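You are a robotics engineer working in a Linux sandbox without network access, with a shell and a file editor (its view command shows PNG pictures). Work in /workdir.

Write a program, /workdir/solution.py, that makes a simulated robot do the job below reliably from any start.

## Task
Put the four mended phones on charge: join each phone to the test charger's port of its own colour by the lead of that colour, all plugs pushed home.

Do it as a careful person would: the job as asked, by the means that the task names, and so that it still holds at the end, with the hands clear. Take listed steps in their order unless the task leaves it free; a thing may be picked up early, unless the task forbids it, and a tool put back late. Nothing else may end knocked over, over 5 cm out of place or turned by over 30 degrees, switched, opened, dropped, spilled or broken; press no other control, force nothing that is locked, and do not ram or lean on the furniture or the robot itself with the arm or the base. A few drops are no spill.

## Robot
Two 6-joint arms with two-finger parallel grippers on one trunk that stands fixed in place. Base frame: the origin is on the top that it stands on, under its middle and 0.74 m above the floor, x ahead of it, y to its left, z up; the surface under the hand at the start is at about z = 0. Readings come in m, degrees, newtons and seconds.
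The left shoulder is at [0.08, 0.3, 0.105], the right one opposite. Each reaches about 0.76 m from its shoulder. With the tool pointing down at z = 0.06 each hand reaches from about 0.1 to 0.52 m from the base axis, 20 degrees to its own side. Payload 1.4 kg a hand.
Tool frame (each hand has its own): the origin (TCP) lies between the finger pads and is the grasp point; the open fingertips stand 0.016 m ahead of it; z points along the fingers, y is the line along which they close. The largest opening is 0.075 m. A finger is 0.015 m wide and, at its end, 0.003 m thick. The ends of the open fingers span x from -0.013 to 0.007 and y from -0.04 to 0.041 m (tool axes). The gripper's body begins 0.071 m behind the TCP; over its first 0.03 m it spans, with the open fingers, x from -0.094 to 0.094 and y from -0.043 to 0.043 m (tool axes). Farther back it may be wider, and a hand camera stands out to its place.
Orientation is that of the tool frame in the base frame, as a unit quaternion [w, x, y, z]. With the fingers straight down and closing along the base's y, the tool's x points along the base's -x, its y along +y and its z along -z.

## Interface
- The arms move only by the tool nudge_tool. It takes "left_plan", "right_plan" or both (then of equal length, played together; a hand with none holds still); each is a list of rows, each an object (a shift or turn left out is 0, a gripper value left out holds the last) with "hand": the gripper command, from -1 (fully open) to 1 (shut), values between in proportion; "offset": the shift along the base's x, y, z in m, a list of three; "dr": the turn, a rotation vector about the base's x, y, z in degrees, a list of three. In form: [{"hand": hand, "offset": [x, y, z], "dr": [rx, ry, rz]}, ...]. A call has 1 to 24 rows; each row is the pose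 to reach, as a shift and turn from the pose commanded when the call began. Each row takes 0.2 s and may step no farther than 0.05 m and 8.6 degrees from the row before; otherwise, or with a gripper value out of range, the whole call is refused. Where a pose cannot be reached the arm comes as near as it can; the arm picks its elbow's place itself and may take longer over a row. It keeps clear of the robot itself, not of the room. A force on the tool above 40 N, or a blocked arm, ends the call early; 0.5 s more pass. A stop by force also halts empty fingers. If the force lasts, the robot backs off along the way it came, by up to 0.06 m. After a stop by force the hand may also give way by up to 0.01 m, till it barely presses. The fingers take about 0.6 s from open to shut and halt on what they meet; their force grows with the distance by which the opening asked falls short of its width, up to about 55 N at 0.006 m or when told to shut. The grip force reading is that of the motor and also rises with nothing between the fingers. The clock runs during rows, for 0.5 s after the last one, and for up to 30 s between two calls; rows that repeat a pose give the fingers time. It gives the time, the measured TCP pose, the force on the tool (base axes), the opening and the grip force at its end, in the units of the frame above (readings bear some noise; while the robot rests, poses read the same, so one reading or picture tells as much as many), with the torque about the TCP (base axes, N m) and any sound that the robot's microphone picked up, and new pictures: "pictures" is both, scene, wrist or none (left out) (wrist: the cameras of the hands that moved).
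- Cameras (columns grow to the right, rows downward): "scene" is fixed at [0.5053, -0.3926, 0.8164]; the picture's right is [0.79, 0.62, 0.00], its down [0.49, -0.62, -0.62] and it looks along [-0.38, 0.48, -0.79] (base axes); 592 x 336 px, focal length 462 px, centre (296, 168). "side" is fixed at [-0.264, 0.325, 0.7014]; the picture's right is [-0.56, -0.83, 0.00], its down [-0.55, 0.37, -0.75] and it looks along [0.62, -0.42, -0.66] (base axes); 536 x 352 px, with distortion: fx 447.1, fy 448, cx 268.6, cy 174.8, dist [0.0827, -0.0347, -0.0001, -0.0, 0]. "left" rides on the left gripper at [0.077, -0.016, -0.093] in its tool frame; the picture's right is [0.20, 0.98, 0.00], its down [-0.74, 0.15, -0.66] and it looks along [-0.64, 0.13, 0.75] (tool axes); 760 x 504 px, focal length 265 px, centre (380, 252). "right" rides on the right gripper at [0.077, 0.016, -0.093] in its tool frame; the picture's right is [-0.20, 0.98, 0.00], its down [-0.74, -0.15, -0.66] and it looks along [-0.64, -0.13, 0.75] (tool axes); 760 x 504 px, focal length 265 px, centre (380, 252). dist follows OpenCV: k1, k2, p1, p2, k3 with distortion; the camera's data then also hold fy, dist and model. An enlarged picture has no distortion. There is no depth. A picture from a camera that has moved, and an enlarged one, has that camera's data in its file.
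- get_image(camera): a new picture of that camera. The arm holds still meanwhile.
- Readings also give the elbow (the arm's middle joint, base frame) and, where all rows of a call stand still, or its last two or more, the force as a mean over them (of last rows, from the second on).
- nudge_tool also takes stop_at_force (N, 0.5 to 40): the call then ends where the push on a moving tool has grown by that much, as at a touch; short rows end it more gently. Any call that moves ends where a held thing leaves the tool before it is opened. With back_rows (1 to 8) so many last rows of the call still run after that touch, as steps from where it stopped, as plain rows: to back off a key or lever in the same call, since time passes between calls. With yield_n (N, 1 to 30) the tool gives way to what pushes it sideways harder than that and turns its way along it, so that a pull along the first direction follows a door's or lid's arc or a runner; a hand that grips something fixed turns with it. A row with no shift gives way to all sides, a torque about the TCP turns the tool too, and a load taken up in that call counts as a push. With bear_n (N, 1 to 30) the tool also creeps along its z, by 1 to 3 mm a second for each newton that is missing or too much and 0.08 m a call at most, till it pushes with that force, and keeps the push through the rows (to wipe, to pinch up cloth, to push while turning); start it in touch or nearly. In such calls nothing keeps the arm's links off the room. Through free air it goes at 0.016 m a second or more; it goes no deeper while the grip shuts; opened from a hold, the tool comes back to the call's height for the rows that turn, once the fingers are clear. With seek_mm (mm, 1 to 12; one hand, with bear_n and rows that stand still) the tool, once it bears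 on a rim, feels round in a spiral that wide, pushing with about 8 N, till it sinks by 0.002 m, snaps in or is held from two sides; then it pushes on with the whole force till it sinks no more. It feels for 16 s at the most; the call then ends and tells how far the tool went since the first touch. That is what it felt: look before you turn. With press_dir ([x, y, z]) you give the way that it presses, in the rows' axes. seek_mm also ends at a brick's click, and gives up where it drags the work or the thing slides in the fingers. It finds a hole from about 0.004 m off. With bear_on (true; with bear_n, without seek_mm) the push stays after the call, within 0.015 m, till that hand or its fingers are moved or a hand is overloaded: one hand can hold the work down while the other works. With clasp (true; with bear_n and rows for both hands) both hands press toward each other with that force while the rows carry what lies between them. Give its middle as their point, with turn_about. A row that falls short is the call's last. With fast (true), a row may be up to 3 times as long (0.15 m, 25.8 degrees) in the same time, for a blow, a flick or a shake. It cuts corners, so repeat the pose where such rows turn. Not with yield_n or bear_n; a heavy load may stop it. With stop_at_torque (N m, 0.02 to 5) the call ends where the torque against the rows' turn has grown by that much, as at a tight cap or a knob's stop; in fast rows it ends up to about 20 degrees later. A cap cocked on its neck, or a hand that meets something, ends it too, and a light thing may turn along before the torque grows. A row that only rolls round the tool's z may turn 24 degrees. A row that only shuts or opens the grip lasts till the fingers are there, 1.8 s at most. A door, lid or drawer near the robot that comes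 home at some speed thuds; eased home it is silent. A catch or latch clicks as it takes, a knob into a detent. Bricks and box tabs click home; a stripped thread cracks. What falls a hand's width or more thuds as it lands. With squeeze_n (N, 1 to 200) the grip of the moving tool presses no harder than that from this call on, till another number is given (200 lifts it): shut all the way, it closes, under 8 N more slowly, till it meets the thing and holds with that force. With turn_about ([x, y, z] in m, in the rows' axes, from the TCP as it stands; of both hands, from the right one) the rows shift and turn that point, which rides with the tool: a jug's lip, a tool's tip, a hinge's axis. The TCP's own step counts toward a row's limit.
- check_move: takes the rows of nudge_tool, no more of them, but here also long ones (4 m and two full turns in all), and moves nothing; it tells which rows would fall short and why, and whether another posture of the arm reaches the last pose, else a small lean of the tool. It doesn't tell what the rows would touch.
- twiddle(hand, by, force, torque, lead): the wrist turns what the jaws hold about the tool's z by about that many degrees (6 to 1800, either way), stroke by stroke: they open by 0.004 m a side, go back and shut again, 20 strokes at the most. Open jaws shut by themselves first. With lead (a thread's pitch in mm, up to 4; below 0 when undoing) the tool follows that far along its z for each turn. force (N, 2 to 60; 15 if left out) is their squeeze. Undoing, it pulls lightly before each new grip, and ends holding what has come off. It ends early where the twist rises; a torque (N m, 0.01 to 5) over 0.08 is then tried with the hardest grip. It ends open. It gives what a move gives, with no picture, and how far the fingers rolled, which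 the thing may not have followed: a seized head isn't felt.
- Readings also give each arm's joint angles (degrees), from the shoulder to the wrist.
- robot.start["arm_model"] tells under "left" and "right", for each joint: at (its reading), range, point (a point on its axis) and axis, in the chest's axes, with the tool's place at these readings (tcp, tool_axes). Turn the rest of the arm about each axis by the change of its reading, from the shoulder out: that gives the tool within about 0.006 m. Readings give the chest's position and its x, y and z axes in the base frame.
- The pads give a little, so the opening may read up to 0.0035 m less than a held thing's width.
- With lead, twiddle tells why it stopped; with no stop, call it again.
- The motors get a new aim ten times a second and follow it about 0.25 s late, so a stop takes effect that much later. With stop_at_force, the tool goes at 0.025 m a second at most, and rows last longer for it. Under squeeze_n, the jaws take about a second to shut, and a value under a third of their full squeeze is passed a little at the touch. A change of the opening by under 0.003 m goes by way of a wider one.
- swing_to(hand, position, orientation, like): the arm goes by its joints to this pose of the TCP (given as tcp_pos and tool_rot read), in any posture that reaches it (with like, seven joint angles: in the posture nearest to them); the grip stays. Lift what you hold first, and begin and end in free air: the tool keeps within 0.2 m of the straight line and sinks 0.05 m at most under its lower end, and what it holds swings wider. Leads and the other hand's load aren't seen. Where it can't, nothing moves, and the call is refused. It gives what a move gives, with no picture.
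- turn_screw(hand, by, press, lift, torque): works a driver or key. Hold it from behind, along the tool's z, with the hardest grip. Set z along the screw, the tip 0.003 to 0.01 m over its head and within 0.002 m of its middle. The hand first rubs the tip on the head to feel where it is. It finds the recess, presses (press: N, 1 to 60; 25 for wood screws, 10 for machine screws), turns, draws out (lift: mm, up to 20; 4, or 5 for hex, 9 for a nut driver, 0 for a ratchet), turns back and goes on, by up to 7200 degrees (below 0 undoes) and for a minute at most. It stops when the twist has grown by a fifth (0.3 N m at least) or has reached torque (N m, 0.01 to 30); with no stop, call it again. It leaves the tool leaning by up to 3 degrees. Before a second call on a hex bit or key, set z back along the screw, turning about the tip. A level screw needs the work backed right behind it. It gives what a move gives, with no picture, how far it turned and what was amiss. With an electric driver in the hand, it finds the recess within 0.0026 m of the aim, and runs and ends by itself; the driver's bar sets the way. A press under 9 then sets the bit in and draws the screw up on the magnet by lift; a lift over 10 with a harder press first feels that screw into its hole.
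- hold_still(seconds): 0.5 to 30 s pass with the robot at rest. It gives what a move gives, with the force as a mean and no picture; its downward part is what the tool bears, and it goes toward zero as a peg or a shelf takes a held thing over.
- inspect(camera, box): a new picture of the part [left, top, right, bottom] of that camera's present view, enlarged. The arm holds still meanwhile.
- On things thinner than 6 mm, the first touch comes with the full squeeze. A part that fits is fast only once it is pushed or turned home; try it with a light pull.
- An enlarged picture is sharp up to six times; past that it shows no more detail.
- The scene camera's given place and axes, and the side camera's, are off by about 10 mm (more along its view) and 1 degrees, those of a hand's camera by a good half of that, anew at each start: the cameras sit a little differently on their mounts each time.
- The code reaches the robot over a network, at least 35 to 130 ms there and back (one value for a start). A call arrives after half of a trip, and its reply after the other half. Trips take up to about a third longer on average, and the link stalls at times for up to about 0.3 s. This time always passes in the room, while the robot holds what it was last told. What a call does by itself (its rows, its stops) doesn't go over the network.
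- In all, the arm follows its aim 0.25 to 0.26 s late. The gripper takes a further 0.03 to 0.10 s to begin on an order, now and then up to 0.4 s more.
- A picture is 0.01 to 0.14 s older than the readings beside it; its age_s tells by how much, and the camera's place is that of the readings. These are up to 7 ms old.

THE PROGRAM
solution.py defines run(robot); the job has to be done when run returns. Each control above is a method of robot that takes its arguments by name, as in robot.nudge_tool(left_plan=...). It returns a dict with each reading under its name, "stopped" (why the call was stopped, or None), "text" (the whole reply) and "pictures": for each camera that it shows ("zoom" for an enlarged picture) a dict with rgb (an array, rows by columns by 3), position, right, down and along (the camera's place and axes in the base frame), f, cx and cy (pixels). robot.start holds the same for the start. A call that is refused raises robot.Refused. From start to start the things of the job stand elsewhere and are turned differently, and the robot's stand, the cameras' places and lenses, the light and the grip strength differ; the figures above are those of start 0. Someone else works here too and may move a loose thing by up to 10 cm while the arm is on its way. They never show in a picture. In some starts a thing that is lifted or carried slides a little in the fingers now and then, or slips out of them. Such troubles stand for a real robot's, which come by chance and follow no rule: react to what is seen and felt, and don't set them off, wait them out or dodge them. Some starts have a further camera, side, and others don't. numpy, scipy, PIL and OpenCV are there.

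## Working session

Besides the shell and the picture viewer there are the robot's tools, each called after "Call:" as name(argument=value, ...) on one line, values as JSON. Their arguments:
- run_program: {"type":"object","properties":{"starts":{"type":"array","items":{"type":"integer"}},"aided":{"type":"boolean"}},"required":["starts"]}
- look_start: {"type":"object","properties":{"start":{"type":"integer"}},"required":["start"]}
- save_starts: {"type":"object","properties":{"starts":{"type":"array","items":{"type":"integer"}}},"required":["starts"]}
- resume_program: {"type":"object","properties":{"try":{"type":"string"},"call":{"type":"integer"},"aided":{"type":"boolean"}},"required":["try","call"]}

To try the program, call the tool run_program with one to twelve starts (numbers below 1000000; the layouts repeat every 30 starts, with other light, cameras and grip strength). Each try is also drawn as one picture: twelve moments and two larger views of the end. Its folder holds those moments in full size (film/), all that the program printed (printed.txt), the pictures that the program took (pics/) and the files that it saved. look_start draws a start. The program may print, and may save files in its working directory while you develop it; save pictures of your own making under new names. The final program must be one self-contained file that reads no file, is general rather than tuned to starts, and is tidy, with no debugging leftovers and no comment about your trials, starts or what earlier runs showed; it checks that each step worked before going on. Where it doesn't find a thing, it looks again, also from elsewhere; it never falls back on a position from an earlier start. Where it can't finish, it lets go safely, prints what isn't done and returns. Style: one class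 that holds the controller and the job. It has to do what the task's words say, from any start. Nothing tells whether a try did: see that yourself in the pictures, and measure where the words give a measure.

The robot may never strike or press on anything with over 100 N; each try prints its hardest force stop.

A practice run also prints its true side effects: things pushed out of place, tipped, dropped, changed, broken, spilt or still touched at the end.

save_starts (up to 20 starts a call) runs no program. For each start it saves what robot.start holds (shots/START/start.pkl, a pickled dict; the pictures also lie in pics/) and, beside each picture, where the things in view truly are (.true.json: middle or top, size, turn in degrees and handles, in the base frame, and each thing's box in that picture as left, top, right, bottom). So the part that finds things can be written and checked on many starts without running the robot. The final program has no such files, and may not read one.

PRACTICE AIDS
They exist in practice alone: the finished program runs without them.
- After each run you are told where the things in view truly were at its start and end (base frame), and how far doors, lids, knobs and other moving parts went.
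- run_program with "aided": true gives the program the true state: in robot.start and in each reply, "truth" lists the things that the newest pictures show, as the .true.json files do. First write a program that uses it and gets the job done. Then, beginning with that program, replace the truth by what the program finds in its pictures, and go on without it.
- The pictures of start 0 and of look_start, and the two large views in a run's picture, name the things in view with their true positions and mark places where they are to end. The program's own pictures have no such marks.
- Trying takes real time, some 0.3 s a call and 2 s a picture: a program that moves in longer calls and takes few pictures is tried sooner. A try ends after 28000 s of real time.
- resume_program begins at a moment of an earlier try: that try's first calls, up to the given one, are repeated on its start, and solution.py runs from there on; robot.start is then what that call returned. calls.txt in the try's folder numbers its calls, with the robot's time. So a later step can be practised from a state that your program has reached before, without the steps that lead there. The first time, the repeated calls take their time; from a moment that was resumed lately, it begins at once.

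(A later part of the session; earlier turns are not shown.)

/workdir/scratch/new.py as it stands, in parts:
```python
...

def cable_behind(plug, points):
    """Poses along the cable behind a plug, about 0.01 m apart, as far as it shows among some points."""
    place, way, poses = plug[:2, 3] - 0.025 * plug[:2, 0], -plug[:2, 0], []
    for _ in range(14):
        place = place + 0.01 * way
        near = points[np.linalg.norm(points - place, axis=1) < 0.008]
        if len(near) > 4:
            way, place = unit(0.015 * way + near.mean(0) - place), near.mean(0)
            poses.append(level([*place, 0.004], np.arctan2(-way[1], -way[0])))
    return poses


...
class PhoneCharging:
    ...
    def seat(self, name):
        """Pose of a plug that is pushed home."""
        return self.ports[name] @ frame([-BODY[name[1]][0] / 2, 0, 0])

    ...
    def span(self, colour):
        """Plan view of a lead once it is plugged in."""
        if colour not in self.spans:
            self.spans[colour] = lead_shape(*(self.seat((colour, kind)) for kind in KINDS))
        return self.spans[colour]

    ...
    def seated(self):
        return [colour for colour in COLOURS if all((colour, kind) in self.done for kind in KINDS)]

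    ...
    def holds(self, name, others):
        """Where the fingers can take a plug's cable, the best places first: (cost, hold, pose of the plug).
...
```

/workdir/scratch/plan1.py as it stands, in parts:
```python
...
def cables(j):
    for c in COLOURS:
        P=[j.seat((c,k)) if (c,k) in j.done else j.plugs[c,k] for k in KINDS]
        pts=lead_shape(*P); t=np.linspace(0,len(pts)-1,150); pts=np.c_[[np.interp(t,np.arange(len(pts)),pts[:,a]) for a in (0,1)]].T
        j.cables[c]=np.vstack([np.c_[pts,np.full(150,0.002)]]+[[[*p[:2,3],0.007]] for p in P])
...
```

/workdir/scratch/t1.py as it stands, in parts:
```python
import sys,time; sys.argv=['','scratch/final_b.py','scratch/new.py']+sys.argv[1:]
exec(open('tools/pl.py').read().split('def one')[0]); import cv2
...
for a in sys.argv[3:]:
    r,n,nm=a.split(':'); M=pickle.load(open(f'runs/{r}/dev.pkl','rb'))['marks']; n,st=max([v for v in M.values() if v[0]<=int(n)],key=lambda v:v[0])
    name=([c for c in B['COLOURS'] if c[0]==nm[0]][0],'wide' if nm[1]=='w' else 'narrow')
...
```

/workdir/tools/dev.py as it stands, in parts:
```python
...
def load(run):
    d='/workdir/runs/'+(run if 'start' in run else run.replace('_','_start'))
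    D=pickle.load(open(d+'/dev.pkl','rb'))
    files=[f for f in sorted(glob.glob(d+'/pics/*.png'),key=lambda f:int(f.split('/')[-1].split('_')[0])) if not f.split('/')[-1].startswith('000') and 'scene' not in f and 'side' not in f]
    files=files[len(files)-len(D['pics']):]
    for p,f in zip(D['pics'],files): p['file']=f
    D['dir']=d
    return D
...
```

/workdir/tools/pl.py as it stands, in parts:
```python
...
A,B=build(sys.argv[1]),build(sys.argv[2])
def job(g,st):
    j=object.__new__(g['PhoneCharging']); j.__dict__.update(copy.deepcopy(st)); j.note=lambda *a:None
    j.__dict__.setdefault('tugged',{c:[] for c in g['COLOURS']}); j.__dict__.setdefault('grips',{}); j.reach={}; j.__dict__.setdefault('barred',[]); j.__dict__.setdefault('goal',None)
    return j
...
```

```bash
cd /workdir; cat src/d_job.py
```

```text
    # ------------------------------------------------------------ finding the plugs

    def fixtures(self, pic):
        """Mask of the charger, the phones and the plugs that sit in them."""
        mask = np.zeros(pic["rgb"].shape[:2], np.uint8)
        for name, port in self.ports.items():
            boxes = [([0.075, 0, 0.002], [0.080, 0.042, 0.014]) if name[1] == "narrow"
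                     else ([0.04, 0, 0.003], [0.044, 0.022, 0.020])]
            if name in self.done:
                boxes.append(([-0.014, 0, 0], [0.018, 0.013, 0.007]))
            for centre, half in boxes:
                corners = apply(inv(pic["pose"]) @ port, centre + CORNERS * half)
                if (corners[:, 2] > 0.01).all():
                    cv2.fillConvexPoly(mask, cv2.convexHull(project(pic, corners).astype(np.int32)), 1)
        return mask > 0

    def spot_plugs(self, pic):
        """Note the cables and the loose plugs that a picture shows."""
        camera, hidden = inv(pic["pose"]), self.fixtures(pic)
        seen, masks = table_view(pic, hidden | (broad(finger_mask(pic), 13) > 0))
        inner = cv2.erode(seen.astype(np.uint8), np.ones((21, 21), np.uint8))
        self.crossings = [crossing for crossing in self.crossings if not inner[cells_of(crossing[2])]]
        self.crossings += find_crossings(masks)
        self.note("   crossings", [(u, l, (p * 1e3).round().tolist()) for u, l, p in self.crossings])
        turns = [camera[:3, :3] @ rot([0, 0, yaw]) for yaw in np.radians(np.arange(0, 360, 9))]
        for colour, mask in masks.items():
            points = TABLE[::2, ::2, :2][mask[::2, ::2] > 0]
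            self.cables[colour] = np.vstack([self.cables[colour][~seen[cells_of(self.cables[colour])]], points])
            kinds = [kind for kind in KINDS if (colour, kind) not in self.done]
            cover = hidden | other_colours(pic, colour)
            matches = [match_plug(pic, colour, apply(camera, place), turns, kinds, hidden=cover)
                       for place in (thick_patches(mask) if kinds else [])]
            found = {}
            for score, kind, pose in sorted(matches, key=lambda match: -match[0]):
                pose = pic["pose"] @ pose
                if score > 0.62 and kind not in found and all(gap(pose, other)[0] > 0.018 for other in found.values()):
                    found[kind] = pose
                    self.note_plug((colour, kind), pose, score - 0.5 * gap(pose, pic["pose"])[0])

    def note_plug(self, name, pose, score):
        """Keep the best sighting of a plug since the last move; of two names for one thing the better one wins."""
        partner = partner_of(name)
        twin = partner in self.plugs and gap(self.plugs[partner], pose)[0] < 0.012
        self.note("   sees", name, round(score, 2), fmt(pose))
        if score > max(self.scores.get(name, 0), twin * self.scores.get(partner, 0)):
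            self.plugs[name] = level([*pose[:2, 3], BODY[name[1]][2] / 2], heading(pose))
            self.scores[name] = score
            if twin:
                self.forget(partner)

    def forget(self, name):
        self.plugs.pop(name, None)
        self.scores.pop(name, None)

    def overlook(self, hand, x, y, least_tilt=0):
        """Look down on the table round a place; with the fingers leaning back the view reaches nearer to the trunk."""
        side = self.arms[hand]["side"]
        place = [np.clip(x, 0.20, self.row[0, 3] - 0.06), side * np.clip(side * y, -0.03, 0.30)]
        for tilt, height in product(range(least_tilt, 21, 10), (0.10, 0.085)):
            pose = frame([*place, height], hand_axes(0, tilt))
            if self.take_view(hand, pose):
                self.spot_plugs(self.look(hand))
                return

    def looker(self, y):
        """The hand to look at a place with: the one at work, if it gets there."""
        active = [hand for hand, arm in self.arms.items() if not arm["parked"] and arm["side"] * y > -0.08]
        return active[0] if active else HANDS[int(y < 0)]

    def look_for(self, name, hand=None):
        """Look at a plug's last place, and forget the plug if it is not there."""
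        x, y = self.plugs[name][:2, 3]
        self.overlook(hand or self.looker(y), x - 0.01, y)
        if name not in self.scores:
            self.forget(name)

    def trace(self, colour):
        """Look at the bend of a lead, for other leads that lie on it."""
        self.traced.add(colour)
        shape = self.shape(colour)
        x, y = shape[len(shape) // 2]
        self.overlook(self.looker(y), x + 0.07, y, least_tilt=-20)

    def find_missing(self):
        """Look all over the table for plugs whose place is not known."""
        middle = self.middle()
        for back, y in ((0.10, -0.20), (0.10, -0.06), (0.10, 0.08), (0.10, 0.22), (0.19, 0.22), (0.19, 0.08),
                        (0.19, -0.06), (0.19, -0.20), (0.10, -0.32), (0.06, -0.13), (0.06, 0.0), (0.06, 0.15),
                        (0.10, 0.34)):
            if self.searched or len(self.plugs) + len(self.done) == len(self.ports):
                return
            self.overlook(self.looker(middle[1, 3] + y), middle[0, 3] - back, middle[1, 3] + y)
        self.searched = True

    # ------------------------------------------------------------ handling a plug

    def measure_plug(self, hand, name, plug, zoom, slack, touching=False):
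        """A close look at a plug that lies near this pose; gives its pose.

        With the fingertips touching the table, they tell how far off the plug is, unless its outline speaks against it.
        """
        colour, kind = name
        pic = self.look_at(hand, plug[:3, 3], zoom)
        guess, cover = inv(pic["pose"]) @ plug, other_colours(pic, colour)

        def fit(seed, depth=0.003, roll=3, nod=1, weight=1.0):
            found = fit_plug(pic, colour, kind, seed, [0.005, 0.005, depth, roll, nod, 8], hidden=cover)
            return (found["share"] * weight, found["pose"]) if found else (0.0, seed)

        turns = [guess[:3, :3] @ rot([0, 0, yaw]) for yaw in np.radians(np.arange(-16, 17, 4))]
        score, _, pose = match_plug(pic, colour, guess[:3, 3], turns, [kind], slack, cover)
        fits = [fit(pose)]
        if fits[0][0] < 0.6:
            fits += [fit(guess), fit(pose, 0.005, 20, 8, 0.8)]
        share, pose = max(fits, key=lambda item: item[0])
        if touching:
            camera, middle = pic["pose"][2, 3], apply(self.tool(hand), TIP)[2] + BODY[kind][2] / 2
            down = frame(pose[:3, 3] * (camera - middle) / (camera - (pic["pose"] @ pose)[2, 3]), pose[:3, :3])
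            fits.append(fit(down, 0.0002, weight=1.15))
        share, pose = max(fits, key=lambda item: item[0])
        self.note("  close", round(score, 2), (round(share, 2), fmt(pic["pose"] @ pose)), *[f"{f[0]:.2f}" for f in fits])
        if share < 0.25 or score + share < 0.85:
            raise Trouble("the plug is not where it was")
        self.check_fork(pic, name, pic["pose"] @ pose)
        return unrolled(pic["pose"] @ pose)

    def check_fork(self, pic, name, plug):
        """Make sure that no lead that is plugged in passes where the fingers close round a thing at this pose."""
        grid = np.array(list(product(np.arange(-0.035, 0.010, 0.002), np.arange(-0.018, 0.019, 0.002), [0])))
        pixels = project(pic, apply(inv(pic["pose"]) @ plug, grid))
        pixels = pixels[in_picture(pic, pixels)]
        for colour in set(self.seated()) - {name[0]}:
            count = (sample(colour_map(pic, colour), pixels) > 0.6).sum()
            self.note("  fork", colour, count)
            if count > 6:
                self.snags[name] += 1
                raise Trouble("another lead is between the fingers")

    def sink(self, hand, place):
        """How far below the table to aim, so that the fingertips just bear on it."""
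        reach = np.linalg.norm(place[:2, 3] - self.arms[hand]["chain"]["points"][0, :2])
        return np.interp(reach, [0.2, 0.32], [0.0015, 0.004])

    def lower(self, hand, pose, sink):
        """Bring the fingertips straight down on to the table, once they stand right over their place."""
        hover = frame([0, 0, 0.014]) @ pose
        for _ in range(3):
            self.go(hand, frame([0, 0, 0.008]) @ hover, hover, step=0.004)
            self.note("  hover", (self.tool(hand) - hover)[:3, 3] * 1e3)
            if np.linalg.norm((self.tool(hand) - hover)[:2, 3]) < 0.0022:
                break
        self.go(hand, frame([0, 0, -sink]) @ pose, step=0.004, learn=False)
        self.note("  landed", (self.tool(hand) - pose)[:3, 3] * 1e3)

    def pick(self, name, hand, tilt):
        """Grip a plug across its body, with the fingertips on the table, and lift it."""
        arm, kind, plug = self.arms[hand], name[1], self.plugs[name]
        grip = grip_pose(kind, tilt)
        sink = self.sink(hand, plug)
        self.travel(hand, frame([0, 0, 0.03]) @ plug @ grip, grip=1 - 2 * (BODY[kind][1] + 0.013) / FULL_OPENING)
        plug = self.measure_plug(hand, name, plug, 3.5, 0.018)
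        for attempt in range(3):
            if not self.can_reach(hand, raised(plug @ grip, CARRY_HEIGHT)):
                plug = level(plug[:3, 3], heading(plug))
            self.lower(hand, plug @ grip, sink)
            plug = self.measure_plug(hand, name, plug, 4.5, 0.008, touching=True)
            off = apply(inv(plug) @ self.tool(hand), TIP) - apply(grip, TIP)
            self.note("  down", off * 1e3, fmt(inv(plug @ grip) @ self.tool(hand)))
            if -0.003 - 0.001 * attempt < off[0] < 0.003 and abs(off[1]) < 0.004 + 0.0007 * attempt and off[2] < 0.0025:
                break
            if off[2] > 0.007 or attempt == 2:
                raise Trouble("the fingers do not get round the plug")
            sink += min(sink, 0.003) * (off[2] > 0.0025)
        held = inv(self.tool(hand)) @ plug
        held = frame(held[:3, 3] * [1, 0, 1], rot([0, np.arctan2(held[0, 2], held[0, 0]), 0]))
        self.held = {"hand": hand, "name": name, "pose": held}
        self.disturb(name[0])
        with suppress(Trouble):
            self.send(hand, [arm["aim"]] * 3, grip=1)
        self.note("  shut", self.reading.get(hand + "_mean force"))
        self.check_grip()
        self.withdraw(hand, CARRY_HEIGHT)
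        self.snags[name] = 0

    def disturb(self, colour):
        """Forget how the cable of a lead lay."""
        self.cables[colour], self.tugged[colour] = np.zeros((0, 2)), []
        self.crossings = [crossing for crossing in self.crossings if colour not in crossing[:2]]
        self.searched = False

    def check_grip(self):
        width = self.reading[self.held["hand"] + "_grip_width"]
        self.note("  width", width)
        if not -0.0032 < width - BODY[self.held["name"][1]][1] < 0.0008:
            raise Trouble("the plug is not in the fingers as it should be")

    def nose(self):
        """Pose of the tip of the held plug."""
        return self.tool(self.held["hand"]) @ self.held["pose"] @ nose_of(self.held["name"][1])

    def tool_for(self, pose, offset=(0, 0, 0)):
        """The tool's pose that puts the held plug's tip at an offset from a pose."""
        return pose @ frame(offset) @ inv(self.held["pose"] @ nose_of(self.held["name"][1]))

    def track_held(self, pic):
        """Follow a small slip of the plug in the fingers, as far as it shows across the line of sight."""
        mount = self.arms[pic["hand"]]["mount"]
        guess = inv(mount) @ self.held["pose"]
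        fit = fit_plug(pic, *self.held["name"], guess, [0.002, 0.0001, 0.001, 0.1, 3, 0.1], ends_only=True)
        slip = fit and fit["pose"][:3, 3] - guess[:3, 3]
        slip = fit and slip - (slip @ unit(guess[:3, 3])) * unit(guess[:3, 3])
        self.note("  held", fit and (round(fit["share"], 2), round(np.linalg.norm(slip) * 1e3, 1), fmt(inv(guess) @ fit["pose"])))
        if fit and fit["share"] > 0.1:
            if np.linalg.norm(slip) > 0.0035:
                raise Trouble("the plug has slipped in the fingers")
            self.held["pose"] = mount @ frame(slip) @ guess

    def carry(self, *poses):
        """Take the held plug over the other leads; the poses are the tool's."""
        hand = self.held["hand"]
        stops = [self.tool(hand), *poses]
        arches = [self.span(colour) for colour in self.seated() if self.is_crossed(colour)]
        over = [stops[0]] + [between(a, b, share) for a, b in zip(stops, stops[1:]) for share in (0.25, 0.5, 0.75, 1)]
        for k, pose in enumerate(over):
            room = min([outside(pose, arch) for arch in arches], default=1.0)
            over[k] = raised(pose, np.interp(room, [0.04, 0.07], [TRAVEL_HEIGHT, CARRY_HEIGHT]))
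        self.go(hand, *over, poses[-1], step=0.018, turn=4.0)
        self.check_grip()

    def let_go(self):
        """Open the fingers a little and draw them up."""
        hand, (_, kind) = self.held["hand"], self.held["name"]
        self.held = None
        self.open_to(hand, BODY[kind][1] + 0.010)
        self.withdraw(hand)

    def put_down(self, place, shove=np.zeros(3)):
        """Lay the held plug on the table at a pose; going beyond that first shoves the rest of the lead along."""
        hand, name = self.held["hand"], self.held["name"]
        pose = frame([0, 0, BODY[name[1]][2] / 2 - place[2, 3]]) @ place @ inv(self.held["pose"])
        aside = apply(inv(self.middle()), place[:3, 3])[1]
        across = np.clip(aside + shove[1], -BENCH, BENCH) - aside if shove[1] else 0.0
        beyond = [raised(frame([shove[0] * share, across, 0]) @ pose, CARRY_HEIGHT) for share in (1, 0.5, 0)]
        self.carry(*[via for via in beyond if self.can_reach(hand, via)][:1], frame([0, 0, 0.015]) @ pose)
        with suppress(Trouble):
            self.go(hand, pose, step=0.005, learn=False)
        self.plugs[name] = place
        self.let_go()

    def tug(self, name):
        """Drag a plug that is not found or cannot be picked up into the open, by its own cable."""
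        plug, hold, goal, hand, tilt = self.plan_tug(name)
        grip = grip_pose("wide", tilt)
        self.note("MOVE", hand + "T", name, fmt(plug), "->", fmt(trailed(plug, hold, goal)), fmt(hold), fmt(goal), tilt)
        self.tugged[name[0]].append(hold[:2, 3])
        self.travel(hand, frame([0, 0, 0.03]) @ hold @ grip, grip=1 - 2 * 0.022 / FULL_OPENING)
        self.lower(hand, hold @ grip, self.sink(hand, hold))
        pic = self.look_at(hand, hold[:3, 3], 3.5)
        self.check_fork(pic, name, hold @ frame([0.008, 0, 0]))
        across = apply(inv(self.arms[hand]["mount"]), TIP + np.linspace([0, -0.009, -0.002], [0, 0.009, -0.002], 19))
        if sample(colour_map(pic, name[0]), project(pic, across)).max() < 0.5:
            raise Trouble("the cable is not between the fingers")
        self.disturb(name[0])
        try:
            self.send(hand, [self.arms[hand]["aim"]] * 3, grip=1)
            self.note("  width", self.reading[hand + "_grip_width"])
            if self.reading[hand + "_grip_width"] > 0.004:
                raise Trouble("the fingers hold more than the cable")
            lift = frame([0, 0, 0.006])
            self.go(hand, lift @ hold @ grip, lift @ goal @ grip, step=0.008, turn=4.0, learn=False)
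            self.plugs[name] = trailed(plug, hold, goal)
        finally:
            self.open_to(hand, 0.016)
        self.withdraw(hand)

    # ------------------------------------------------------------ plugging in

    def view_port(self, first):
        """With the plug beside its port, measure the port, beginning at the given view; gives its pose."""
        hand, name = self.held["hand"], self.held["name"]
        arm, port, seen = self.arms[hand], self.ports[name], []
        aside = arm["side"] * (BODY[name[1]][1] / 2 + 0.020)
        views = [[-0.030, aside, 0.016], [-0.028, aside * 1.3, 0.026], [-0.030, -aside * 1.4, 0.020]]
        for offset in np.roll(views, -first, 0):
            if not self.can_reach(hand, self.tool_for(port, offset)):
                continue
            self.carry(self.tool_for(port, offset))
            pic = self.look_at(hand, port[:3, 3], 6)
            cover = body_outline(pic, inv(arm["mount"]) @ self.held["pose"], name[1], tip=True)
            found = match_port(pic, *name, inv(pic["pose"]) @ port, cover, 0.009)
            fit = found and fit_port(pic, *name, found[0], 0.006, reach=0.001)
            self.note("  port", found and round(found[1] * 1e3), fit and (round(fit["share"], 2), fmt(inv(port) @ pic["pose"] @ fit["pose"])))
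            pose = fit["pose"] if fit and fit["share"] > 0.65 else self.ports_in(pic).get(name)
            if pose is not None:
                place = (pic["pose"] @ pose)[:3, 3]
                seen.append((abs((place - port[:3, 3]) @ port[:3, 0] - 0.0034), frame(place, port[:3, :3])))
                if seen[-1][0] < 0.0065:
                    break
        if not seen:
            raise Trouble("the port cannot be seen")
        return min(seen, key=lambda view: view[0])[1]

    def sight(self, port, pic, reach):
        """Correct a port's place by what shows of it between the fingers, ahead of the held plug."""
        name = self.held["name"]
        cover = body_outline(pic, inv(self.arms[pic["hand"]]["mount"]) @ self.held["pose"], name[1], tip=True)
        found = match_port(pic, *name, inv(pic["pose"]) @ port, cover, reach)
        self.note("  sight", found and (round(found[1] * 1e3), fmt(inv(port) @ pic["pose"] @ found[0])))
        if found and found[1] > 0.009:
            port = pic["pose"] @ found[0]
        self.note("    nose", fmt(inv(port) @ self.nose()))
        return port

    def line_up(self, port, offset):
        """Bring the plug's tip on to the line of sight through its port.

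        An error in depth does no harm along that line. Gives the port's corrected pose and the line's direction.
        """
        hand = self.held["hand"]
        way = port[:3, :3].T @ (self.nose()[:3, 3] - self.camera(hand)[:3, 3])
        way /= way[0]
        gate = offset - 0.005 * way
        height = max(0.0, (inv(port) @ self.nose())[2, 3] - 0.002)
        self.go(hand, self.tool_for(port, [-0.026, 0, height]), self.tool_for(port, [-0.024, gate[1], 0]),
                self.tool_for(port, [-0.018, gate[1], 0]), step=0.003)
        pic = self.look_at(hand, apply(self.nose(), [-0.008, 0, 0]), 6)
        self.track_held(pic)
        port = self.sight(port, pic, 0.004)
        self.go(hand, self.tool_for(port, [-0.012, gate[1], 0.0005]), step=0.0015)
        port = self.sight(port, self.look_at(hand, apply(self.nose(), [-0.008, 0, 0]), 6), 0.002)
        for attempt in range(4):
            self.go(hand, self.tool_for(port, gate - 0.007 * way), self.tool_for(port, gate), step=0.0015)
            miss = (inv(port) @ self.nose())[:3, 3] - gate
            self.note("    gate", fmt(inv(port) @ self.nose()))
            if np.linalg.norm(miss - miss[0] * way) < 0.0008 + 0.0002 * attempt:
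                break
        return port, way

    def push_home(self, port, offset, way, regardless):
        """Lead the tip on to the port and, unless it has dropped below it, push."""
        touch = offset + 0.004 * way
        self.go(self.held["hand"], self.tool_for(port, touch), step=0.001, learn=False)
        self.note("  touch", fmt(inv(port) @ self.nose()))
        if regardless or (inv(port) @ self.nose())[2, 3] > -0.0023:
            self.push(port @ frame(touch * [0, 1, 1]))

    def push(self, port):
        """Bear on the held plug till it snaps in, and ease off.

        A phone that stands forward of its stop slides back first; the push follows it.
        """
        hand, kind = self.held["hand"], self.held["name"][1]
        arm, end = self.arms[hand], SHELL[kind] + 0.002
        path = self.plan(hand, [self.tool_for(port, [end, 0, 0])], least=10)
        if path is None:
            raise Blocked(f"the {hand} arm cannot reach")
        pose, jac = forward(arm["chain"], path[-1], True)
        lever = pose[:3, :3] @ (self.held["pose"] @ nose_of(kind))[:3, 3]
        per_newton = jac.T @ np.r_[port[:3, 0], np.cross(lever, port[:3, 0])] / STIFFNESS
        per_metre = np.linalg.solve(jac, np.r_[port[:3, 0], 0, 0, 0])
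        force = PUSH
        with suppress(Trouble):
            loads = np.outer(np.linspace(0, 1, len(path)) ** 1.5 * force, per_newton)
            self.follow(hand, path, learn=False, loads=loads)
            self.note("  press", force, fmt(inv(port) @ self.nose()), [l for l in self.reading["text"].split("\n") if "heard" in l])
            for harder in (4.0, 0.0):
                slide = np.clip((inv(port) @ self.nose())[0, 3] - end - 0.003, 0, 0.014) * (kind == "narrow")
                if self.snapped or not (harder or slide > 0.003):
                    break
                force, end = force + harder, end + slide
                more = harder * per_newton + slide * per_metre
                self.send(hand, [arm["aim"] + more * share for share in (0.2, 0.4, 0.6, 0.8, 1, 1)])
                self.note("  press", force, fmt(inv(port) @ self.nose()), [l for l in self.reading["text"].split("\n") if "heard" in l])
        rest = arm["q"] - 0.00012 * force * per_metre + arm["edges"].mean(0)
        self.send(hand, [arm["aim"] + (rest - arm["aim"]) * share for share in (0.3, 0.6, 0.85, 1)])
        self.note("  rest", fmt(inv(port) @ self.nose()))

    def insert(self):
        """Put the held plug into its port and let go of it."""
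        hand, name = self.held["hand"], self.held["name"]
        port, self.snapped = None, False
        for attempt, (y, z) in enumerate(((0.4, 1.7), (1.3, 1.9), (0.3, 0.3), (-0.8, 1.7), (0.6, 3.2))):
            if port is None:
                port = self.view_port(attempt and 1 + attempt // 2)
            offset = np.array([0, y * self.arms[hand]["side"], z]) / 1000
            port, way = self.line_up(port, offset)
            self.push_home(port, offset, way, attempt > 2)
            self.note("TRY", hand, name, (y, z), self.snapped)
            if self.snapped:
                self.done.add(name)
                self.forget(name)
                self.grips[name] = self.held, self.tool(hand)
                self.let_go()
                return
            ahead = (inv(port) @ self.nose())[0, 3]
            back = frame(-max(ahead + 0.008, 0.012) * port[:3, 0])
            self.go(hand, back @ self.tool(hand), step=0.002, learn=False)
            self.check_grip()
            if attempt == 2 or abs(ahead - 0.002) > 0.006:
                port = None
        raise Trouble("the plug does not go in")

    def is_loose(self, name):
        """Look closely at a plug's port, for a rim that shows round the plug; a port that is empty is not done."""
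        hand, port = self.grips[name][0]["hand"], self.ports[name]
        for back, tilt in ((0.015, 12), (0.04, 25)):
            if self.take_view(hand, frame([port[0, 3] - back, port[1, 3], 0.085], hand_axes(0, tilt))):
                pic = self.look_at(hand, port[:3, 3], 6)
                self.spot_ports(pic)
                self.note("BARE", name, round(bare_area(pic, *name, inv(pic["pose"]) @ port) * 1e6, 1), name in self.done)
                return name in self.done and bare_area(pic, *name, inv(pic["pose"]) @ port) > BARE_AREA
        return False

    def push_again(self, name):
        """Grip a plug in its port where it was let go, and push it home once more."""
        (held, tool), kind = self.grips[name], name[1]
        hand, behind = held["hand"], frame([-0.008, 0, 0]) @ tool
        self.note("MOVE", hand + "P", name, fmt(self.seat(name)))
        opening = BODY["wide"][1] + 0.013
        self.travel(hand, frame([0, 0, 0.03]) @ behind, grip=1 - 2 * opening / FULL_OPENING)
        self.lower(hand, behind, 0.0)
        self.go(hand, frame([-0.003, 0, 0]) @ tool, step=0.002, learn=False)
        self.held, self.snapped = held, False
        try:
            self.send(hand, [self.arms[hand]["aim"]] * 3, grip=1)
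            self.check_grip()
            self.push(frame(self.nose()[:3, 3], self.row[:3, :3]) @ frame([0.001 - SHELL[kind], 0, 0]))
            self.note("TRY", hand, name, self.snapped)
        finally:
            self.let_go()
```

```bash
cd /workdir; cat src/a_geom.py; cat src/z_dev.py; cat tools/ed.py; cat tools/pl.py; cat tools/mv.py
```

```text
"""Put four phones on charge: each lead joins the phone and the charger port of its own colour.

The hand cameras find the ports and the plugs. Each plug is picked up, measured in the hand,
lined up with its port by sight, pushed home and checked.
"""
from collections import Counter
from contextlib import suppress
from itertools import combinations, permutations, product

import cv2
import numpy as np
from scipy.ndimage import map_coordinates
from scipy.optimize import least_squares
from scipy.spatial.distance import cdist

HANDS = ("left", "right")
COLOURS = ("red", "green", "yellow", "blue")
KINDS = ("wide", "narrow")
# Levels of likeness at which a plug's outline is sought; a blue top mirrors the room and looks grey.
CUTS = {"red": (0.5, 0.33), "green": (0.5, 0.33, 0.18), "yellow": (0.5, 0.33, 0.18), "blue": (0.3, 0.05, -0.1)}

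# Sizes of the parts, m. A plug's frame lies in the middle of its body, x towards its metal tip.
BODY = {"wide": np.array([0.0230, 0.0158, 0.0081]), "narrow": np.array([0.0210, 0.0120, 0.0070])}
BODY_RADIUS = 0.002
SHELL = {"wide": 0.009, "narrow": 0.007}
SLOT = {"wide": np.array([0.01395, 0.00635]), "narrow": np.array([0.01025, 0.0044])}  # mid-rim
RIM = 0.00067
BARE_AREA = 3e-6  # m² of a port that may show round a plug that is home
PORT_HEIGHT = 0.031
CABLE_LENGTH = 0.28
TETHER = 0.195  # farther apart than this, one plug tows the other
SPREAD = 0.072  # between the plugs of a lead that lies relaxed
GIVE = 0.05  # by so much a plug lags when its partner is moved
SIDING = 0.195  # so far from the ports a loose plug is clear of every lead that is plugged in
BENCH = 0.29  # so far to either side of the charger the arms have room to put things down

MOST_MOVES = 50
MOST_SETBACKS = 8  # with one plug

# The hand. TIP is the rear corner of the finger ends in the tool frame.
TIP = np.array([0.0047, 0.0, 0.0185])
TIP_INSET = 0.0017
FULL_OPENING = 0.075
TILT = 25.0
GRIP_DEPTH = 0.005  # from the rear of a plug's body to TIP
PUSH = 13.0  # N, enough to snap a plug in
CARRY_HEIGHT = 0.064  # of the TCP with a plug in the fingers
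TRAVEL_HEIGHT = 0.082
LEAN = np.array([0.445, 0.29])  # how far an upper arm may lean backwards and outwards, as sines
# What a hand's camera (first row) and its TCP keep from the axes of the trunk, of its own shoulder and of the other.
ROOM = np.array([[0.08, 0.088, 0.10], [0.08, 0.13, 0.19]])
SHOULDER_HEIGHT = 0.10
JOINTS = [0, 1, 3, 4, 5, 6]
DEADBAND = np.radians([0.45, 1.2, 1.0, 0.7, 0.85, 0.65])
STIFFNESS = np.array([80.0, 80.0, 80.0, 10.0, 10.0, 10.0])  # N m / rad
CORNERS = np.array([[a, b, c] for a in (-1, 1) for b in (-1, 1) for c in (-1, 1)], float)
TABLE = np.stack(np.meshgrid(np.arange(0.05, 0.50, 0.001), np.arange(-0.50, 0.55, 0.001), 0.004), -1)[:, :, 0]


# ---------------------------------------------------------------- geometry

def rot(vector):
    return cv2.Rodrigues(np.asarray(vector, float))[0]


def rotvec(matrix):
    skew = np.array([matrix[2, 1] - matrix[1, 2], matrix[0, 2] - matrix[2, 0], matrix[1, 0] - matrix[0, 1]]) / 2
    sine, cosine = np.linalg.norm(skew), (np.trace(matrix) - 1) / 2
    if sine < 1e-6:
        return skew if cosine > 0 else cv2.Rodrigues(np.ascontiguousarray(matrix))[0].ravel()
    return skew / sine * np.arctan2(sine, cosine)


def frame(position=(0, 0, 0), axes=np.eye(3)):
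    pose = np.eye(4)
    pose[:3, :3], pose[:3, 3] = axes, position
    return pose


def inv(pose):
    return frame(-pose[:3, :3].T @ pose[:3, 3], pose[:3, :3].T)


def apply(pose, points):
    return np.asarray(points) @ pose[:3, :3].T + pose[:3, 3]


def unit(vectors):
    return vectors / (np.linalg.norm(vectors, axis=-1, keepdims=True) + 1e-12)


def square_up(matrix):
    u, _, vt = np.linalg.svd(matrix)
    return u @ vt


def quaternion_matrix(quaternion):
    w, v = quaternion[0], np.array(quaternion[1:], float)
    return rot(unit(v) * 2 * np.arctan2(np.linalg.norm(v), w))


def heading(pose):
    return np.arctan2(pose[1, 0], pose[0, 0])


def level(position, yaw):
    return frame(position, rot([0, 0, yaw]))


def hand_axes(yaw, tilt):
    """Tool axes with the camera looking along yaw (rad) and the fingers leaning ahead by tilt (deg)."""
    return rot([0, 0, yaw]) @ rot([0, -np.radians(tilt), 0]) @ np.diag([-1.0, 1.0, -1.0])


def pitch(pose):
    return -np.arcsin(pose[2, 0])


def unrolled(pose):
    return frame(pose[:3, 3], rot([0, 0, heading(pose)]) @ rot([0, pitch(pose), 0]))


def raised(pose, height):
    """The pose, lifted to at least this height."""
    return frame([0, 0, max(0.0, height - pose[2, 3])]) @ pose


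def grip_pose(kind, tilt=TILT):
    """The tool in the frame of a plug that it grips."""
    axes = hand_axes(0, tilt)
    return frame(np.array([GRIP_DEPTH - BODY[kind][0] / 2, 0, -BODY[kind][2] / 2]) - axes @ TIP, axes)


def nose_of(kind):
    """The end of a plug's metal tip, in the plug's frame."""
    return frame([BODY[kind][0] / 2 + SHELL[kind], 0, 0])


def between(a, b, share):
    turn = rot(rotvec(b[:3, :3] @ a[:3, :3].T) * share)
    return frame(a[:3, 3] + (b[:3, 3] - a[:3, 3]) * share, turn @ a[:3, :3])


def gap(a, b):
    """Distance (m) and angle (deg) between two poses."""
    return np.linalg.norm(a[:3, 3] - b[:3, 3]), np.degrees(np.linalg.norm(rotvec(a[:3, :3] @ b[:3, :3].T)))


def forward(chain, q, jacobian=False):
    """Tool pose at joint angles q, and on request its Jacobian."""
    turn, shift, axes, points = np.eye(3), np.zeros(3), [], []
    for axis, point, angle in zip(chain["axes"], chain["points"], q - chain["home"]):
        axes.append(turn @ axis)
        points.append(turn @ point + shift)
        step = rot(axis * angle)
        shift = shift + turn @ (point - step @ point)
        turn = turn @ step
    pose = frame(shift, turn) @ chain["tool"]
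    if not jacobian:
        return pose
    axes = np.array(axes)
    return pose, np.vstack([np.cross(axes, pose[:3, 3] - np.array(points)).T, axes.T])


def inverse(chain, pose, q):
    """Joint angles near q that reach the pose, or None."""
    q = np.array(q, float)
    for _ in range(40):
        now, jac = forward(chain, q, True)
        error = np.r_[pose[:3, 3] - now[:3, 3], rotvec(pose[:3, :3] @ now[:3, :3].T)]
        if np.abs(error).max() < 1e-6:
            return q
        step = np.linalg.solve(jac.T @ jac + 1e-7 * np.eye(6), jac.T @ error)
        q += step * min(1.0, 0.4 / np.abs(step).max())
    return None



import pickle, time, traceback, copy, os
np.set_printoptions(precision=2, suppress=True, linewidth=170)
LOG=open('log.txt','w'); print(os.getcwd(),file=LOG)
class Link:
    def __init__(self, robot): self._r=robot; self.n=0; self.start=robot.start; self.Refused=robot.Refused; self.truth={}
    def __getattr__(self, name):
        f=getattr(self._r,name)
        def g(**k):
            self.n+=1
            r=f(**k)
            for l in r.get('text','').split('\n'):
                if 'heard' in l: print(f"[{r.get('clock',0):.0f}|{self.n}] HEARD",l,file=LOG,flush=True)
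            if r.get('truth'):
                t=r['truth']; t=t['things'] if isinstance(t,dict) else t
                self.truth={x['name']:x for x in t}
            return r
        return g
class Dev(PhoneCharging):
    def __init__(self, robot, resume=None):
        robot=Link(robot); self.pics=[]; self.marks={}
        if resume:
            n,st=pickle.load(open(f'/workdir/runs/{resume[0]}/dev.pkl','rb'))['marks'][resume[1]]
            self.__dict__.update(st); self.robot=robot; robot.n=n
        else: super().__init__(robot)
    def note(self, *w): print(f"[{self.reading['clock']:.0f}|{self.robot.n}]", *w, file=LOG, flush=True)
    def look(self, *a, **k):
        pic = super().look(*a, **k)
        d={k: v for k, v in pic.items() if k!='rgb'}; d.update(mount=self.arms[pic['hand']]['mount'].copy(), clock=self.reading['clock'], n=self.robot.n, truth=self.robot.truth, width=self.reading[pic['hand']+'_grip_width'], held=copy.deepcopy(self.held))
        self.pics.append(d)
        return pic
    def state(self):
        st={k: v for k, v in self.__dict__.items() if k not in ('robot', 'pics', 'marks', 'survey')}
        st['reading']={k:v for k,v in st['reading'].items() if k!='pictures'}
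        return copy.deepcopy(st)
    def mark(self, name):
        self.marks[name]=(self.robot.n,self.state()); self.note('MARK',name,self.robot.n)
    def note_checkpoint(self, tag='m'):
        self.mark(f'{tag}{self.robot.n}'); self.dump()
    def dump(self):
        pickle.dump(dict(pics=self.pics, state=self.state(), marks=self.marks), open('dev.pkl', 'wb'))
def fmt(T): return f"{T[:3,3]*1e3} {np.degrees(rotvec(T[:3,:3]))}"
RESUME=None
def run(robot):
    job = Dev(robot, RESUME)
    try: experiment(job)
    except Exception as e: traceback.print_exc(file=LOG); LOG.flush(); print('EXC',repr(e)[:80])
    job.dump()
def tr(job,colour,cam='scene',box=None):
    if cam: job.robot.inspect(camera=cam,box=box) if box else job.robot.get_image(camera=cam)
    out=[]
    for k in (f'narrow {colour} plug',f'wide {colour} plug'):
        t=job.robot.truth.get(k); out.append(t and f"{(np.array(t['centre'])*1e3).astype(int)} yaw {t.get('yaw',0)+90:.0f} tilt {t.get('tilt')} z {t.get('foot_top_z')}")
    job.note('   TRUE',*out)
def sub(p,*pairs):
    p='/workdir/src/'+p; s=open(p).read()
    for a,b in pairs:
        assert s.count(a)==1,(p,a,s.count(a)); s=s.replace(a,b)
    open(p,'w').write(s)
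def block(p,a,b,new):
    p='/workdir/src/'+p; s=open(p).read(); i=s.index(a); j=s.index(b,i+1) if b else len(s); open(p,'w').write(s[:i]+new+s[j:])
#!/usr/bin/env python3
"""pl.py OLD.py NEW.py RUNGLOB... : planner choices of two builds on recorded states; prints differences"""
import sys,pickle,glob,copy,numpy as np
from multiprocessing import Pool
def build(f):
    g={}; exec(open(f).read(),g); return g
A,B=build(sys.argv[1]),build(sys.argv[2])
def job(g,st):
    j=object.__new__(g['PhoneCharging']); j.__dict__.update(copy.deepcopy(st)); j.note=lambda *a:None
    j.__dict__.setdefault('tugged',{c:[] for c in g['COLOURS']}); j.__dict__.setdefault('grips',{}); j.reach={}; j.__dict__.setdefault('barred',[]); j.__dict__.setdefault('goal',None)
    return j
def show(j,m):
    n,b=m; p=j.plugs[n]
    s=f"{n[0][0].upper()}{n[1][0]}({p[0,3]*1e3:.0f},{p[1,3]*1e3:.0f})"
    return s+('>'+' '.join(f"{k[1][0]}({v[0,3]*1e3:.0f},{v[1,3]*1e3:.0f})" for k,v in b.items()) if b else ' IN')
def one(d):
    out=[];cnt=0
    for k,(n,st) in pickle.load(open(d,'rb'))['marks'].items():
        if len(st['plugs'])+len(st['done'])<8 or not st['plugs']: continue
        try:
            a,b=job(A,st),job(B,st); x,y=show(a,a.next_move()),show(b,b.next_move()); cnt+=1
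            if x!=y: out.append(f"{d.split('/')[-2]} {k}@{n} {''.join(c[0] for c in a.lead_order())}: {x}  ==>  {y}")
        except Exception as e: out.append(f"{d.split('/')[-2]} {k} {e!r}")
    return cnt,out
fs=[f for a in sys.argv[3:] for f in sorted(glob.glob(f'/workdir/runs/{a}/dev.pkl'))]
with Pool(2) as P: R=P.map(one,fs,1)
print(sum(c for c,_ in R),'states'); [print(l) for _,o in R for l in o]
#!/usr/bin/env python3
"""compact move list: mv.py RUN [starts]"""
import sys,glob,re
for f in sorted(glob.glob(f'/workdir/runs/{sys.argv[1]}_start*/log.txt'),key=lambda f:int(f.split('start')[1].split('/')[0])):
    s=f.split('start')[1].split('/')[0]
    if len(sys.argv)>2 and s not in sys.argv[2:]: continue
    out=[]
    for l in open(f):
        w=l.split()
        if len(w)<2: continue
        n=w[0].strip('[]').split('|')[-1]
        if w[1]=='MOVE':
            v=[[float(x) for x in g.split()] for g in re.findall(r'\[([^\]|]*)\]',l.split(']',1)[1])]
            out.append(f"\n  {n} {w[2][0]}{'' if w[2][-2:]=='25' else w[2].lstrip('leftright')}:{w[3][2].upper()}{w[4][1]}({v[0][0]:.0f},{v[0][1]:.0f},{v[1][2]:.0f})"+(f">({v[2][0]:.0f},{v[2][1]:.0f},{v[3][2]:.0f})" if len(v)>2 else ''))
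        elif w[1]=='TRY': out.append('IN' if 'True' in l else 'miss')
        elif w[1] in('TROUBLE','SEND','LOST','NOTE'): out.append(f'!{n} '+' '.join(w[2:])[:60])
        elif 'Error' in l or 'Trouble:' in l: out.append('\n  '+l.strip()[:150])
    print('==',s,' '.join(out).replace('\n  ',' | ') if len(sys.argv)<=2 else ' '.join(out))
```

```bash
cd /workdir; python3 fin.py scratch/new.py; python3 scratch/t1.py 043_start215:233:yn 043_start215:321:rn 043_start215:336:rn 043_start215:336:rnx 043_start212:480:rnx 043_start222:278:gn; python3 tools/mv.py 043 215 212
```

```text
long 1651 121 """What speaks against dragging a cable from a hold to a goa
1833 lines
== 212 
  46 l:Rw(374,188,18)>(288,107,18) 
  61 r:Yw(321,47,-27)>(246,-26,1) 
  77 l:Yn(282,107,9)>(224,45,1) !91 the fingers do not get round the plug 
  96 l:Yn(282,106,9)>(224,45,1) !107 the fingers do not get round the plug 
  112 r:Yw(248,-30,-18)>(225,-9,1) 
  130 r:Yw(227,-18,-18)>(226,-45,1) 
  145 lT:Yn(263,104,18)>(202,59,16) 
  162 l0:Yn(233,22,18)>(238,298,1) !172 None clock: 322.4 
  180 l:Rn(302,186,18)>(224,45,1) 
  244 l:Gw(396,-34,18) IN 
  299 l:Gn(419,-95,-9) IN 
  355 r:Bw(314,-48,9) IN 
  408 r:Bn(412,-91,9) IN 
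  459 l0:Yn(224,262,27)>(238,298,1) 
  504 l0:Yn(234,297,-0)>(239,262,1) 
  552 l0:Yn(234,263,-9)>(238,298,1) 
  600 l0:Yn(233,296,-0)>(239,262,1) 
  645 l0:Yn(234,263,-9)>(238,298,1) 
  690 l0:Yn(232,296,0)>(239,262,1) 
  735 l0:Yn(235,264,-9)>(238,298,1) 
  780 l0:Yn(233,297,0)>(239,262,1) 
  825 l0:Yn(235,264,-9)>(238,298,1) !870 the cable cannot be got at !874 the cable cannot be got at !878 the cable cannot be got at
== 215 
  39 l:Yw(344,80,36)>(233,31,1) 
  57 l:Rw(402,150,-9)>(217,-114,1) 
  82 l:Gw(386,-5,18) IN 
  109 l:Gn(405,-67,-9) IN 
  138 r:Bw(332,-200,36) IN 
  162 r:Bn(363,-186,-45) IN 
  185 r:Rn(250,47,27)>(235,-59,1) 
  200 l:Yw(229,23,0) IN 
  230 r:Yn(375,88,18) !233 another lead is between the fingers 
  239 rT:Yn(378,84,18)>(315,45,17) 
  252 r:Yn(361,44,18) IN 
  274 l:Rn(228,-60,-0)>(233,31,1) 
  288 l:Rw(216,-95,-27) IN 
  319 l:Rn(383,73,-45) !321 another lead is between the fingers 
  324 lT:Rn(383,77,-27)>(361,79,-27) !334 the cable cannot be got at !336 the cable cannot be got at !338 the cable cannot be got at !340 the cable cannot be got at
```

View /workdir/scratch/a.png

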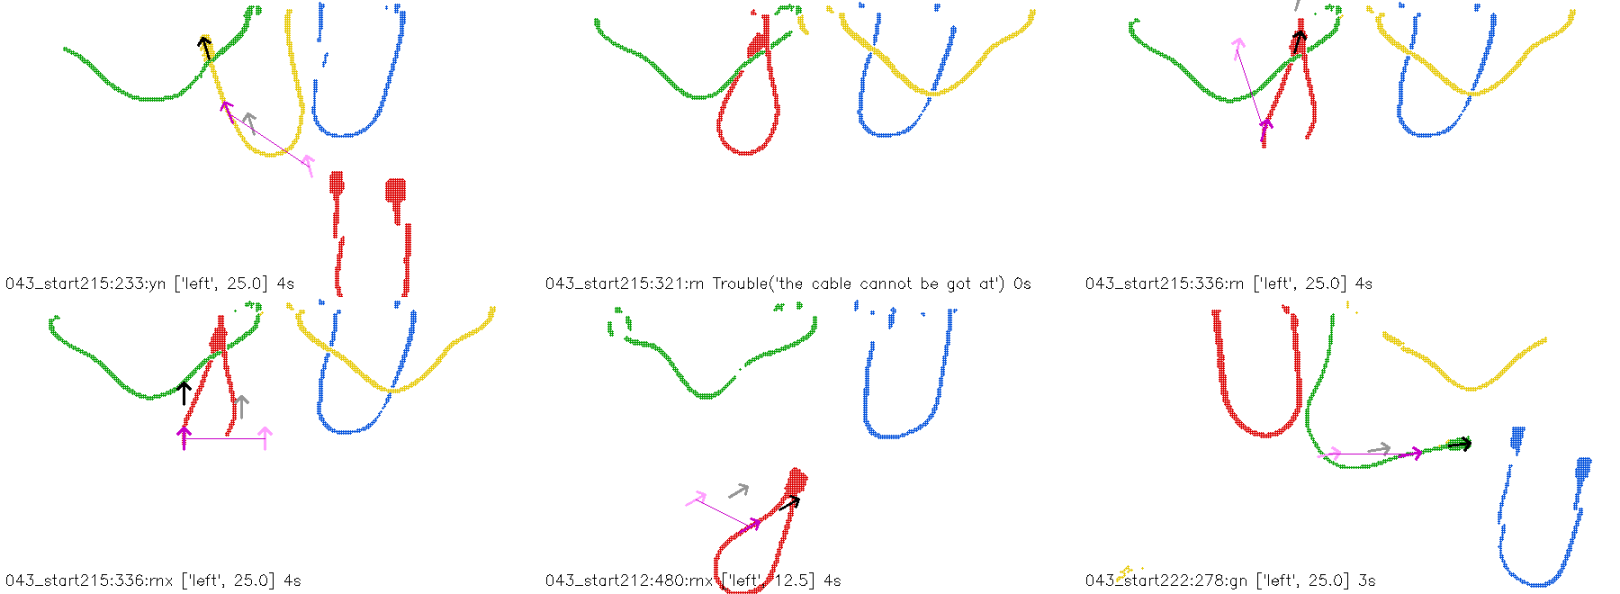

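```bash
cd /workdir; cat > scratch/t2.py <<'E'
import sys,time; sys.argv=['','scratch/final_b.py','scratch/new.py']+sys.argv[1:]
exec(open('tools/pl.py').read().split('def one')[0]); import cv2
np.set_printoptions(precision=0,suppress=True)
for a in sys.argv[3:]:
    r,n,nm=a.split(':'); M=pickle.load(open(f'runs/{r}/dev.pkl','rb'))['marks']; n,st=max([v for v in M.values() if v[0]<=int(n)],key=lambda v:v[0])
    name=([c for c in B['COLOURS'] if c[0]==nm[0]][0],'wide' if nm[1]=='w' else 'narrow')
    j=job(B,st)
    if nm[2:]=='x': j.plugs.pop(name,None)
    others=np.vstack([p for c,p in j.cables.items() if c!=name[0]]+[j.span(c) for c in j.seated()]+[p[:2,3] for k,p in j.plugs.items() if k!=name])
    f=lambda T:f"({T[0,3]*1e3:.0f},{T[1,3]*1e3:.0f},{np.degrees(B['heading'](T)):.0f})"
    print(a,n,name in j.plugs and f(j.plugs[name]),'tugged',j.tugged[name[0]], 'seat',f(j.seat(B['partner_of'](name))))
    if name in j.plugs:
        for t in (0,np.pi): print('  behind',[f(h) for h in B['cable_behind'](j.plugs[name]@B['level']([0,0,0],t),j.cables[name[0]])])
    for c,h,p in j.holds(name,others)[:10]: print('  ',round(c,1),f(h),f(p))
E
python3 scratch/t2.py 043_start215:321:rn 043_start215:336:rn 043_start215:336:rnx
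```

```text
043_start215:321:rn 321 (383,73,-45) tugged [] seat (416,71,1)
  behind []
  behind []
043_start215:336:rn 336 (382,75,162) tugged [] seat (416,71,1)
  behind []
  behind ['(349,87,-22)', '(339,91,-21)', '(330,94,-21)', '(321,98,-22)', '(312,102,-22)', '(302,106,-23)', '(293,110,-23)', '(284,112,-18)', '(275,113,-9)', '(269,113,-4)']
   2.6 (284,112,-18) (382,75,-18)
   2.9 (275,113,-9) (382,75,-18)
   3.0 (269,113,-4) (382,75,-18)
   3.0 (269,113,176) (382,75,-18)
   3.0 (275,113,171) (382,75,-18)
   3.9 (293,110,-23) (382,75,-18)
   4.6 (284,112,162) (382,75,-18)
   6.7 (302,106,-23) (382,75,-18)
   13.1 (339,91,-21) (382,75,-18)
   13.4 (330,94,-21) (382,75,-18)
043_start215:336:rnx 336 False tugged [] seat (416,71,1)
   1.2 (302,57,-3) (352,55,-3)
   1.3 (281,63,-25) (326,42,-25)
   1.4 (272,113,0) (322,113,0)
   2.2 (291,111,-18) (338,95,-18)
   2.7 (289,60,-21) (336,42,-21)
   3.2 (281,63,155) (235,85,155)
   3.7 (272,113,180) (222,113,180)
   5.5 (302,106,-23) (348,87,-23)
   7.5 (289,60,159) (242,78,159)
```

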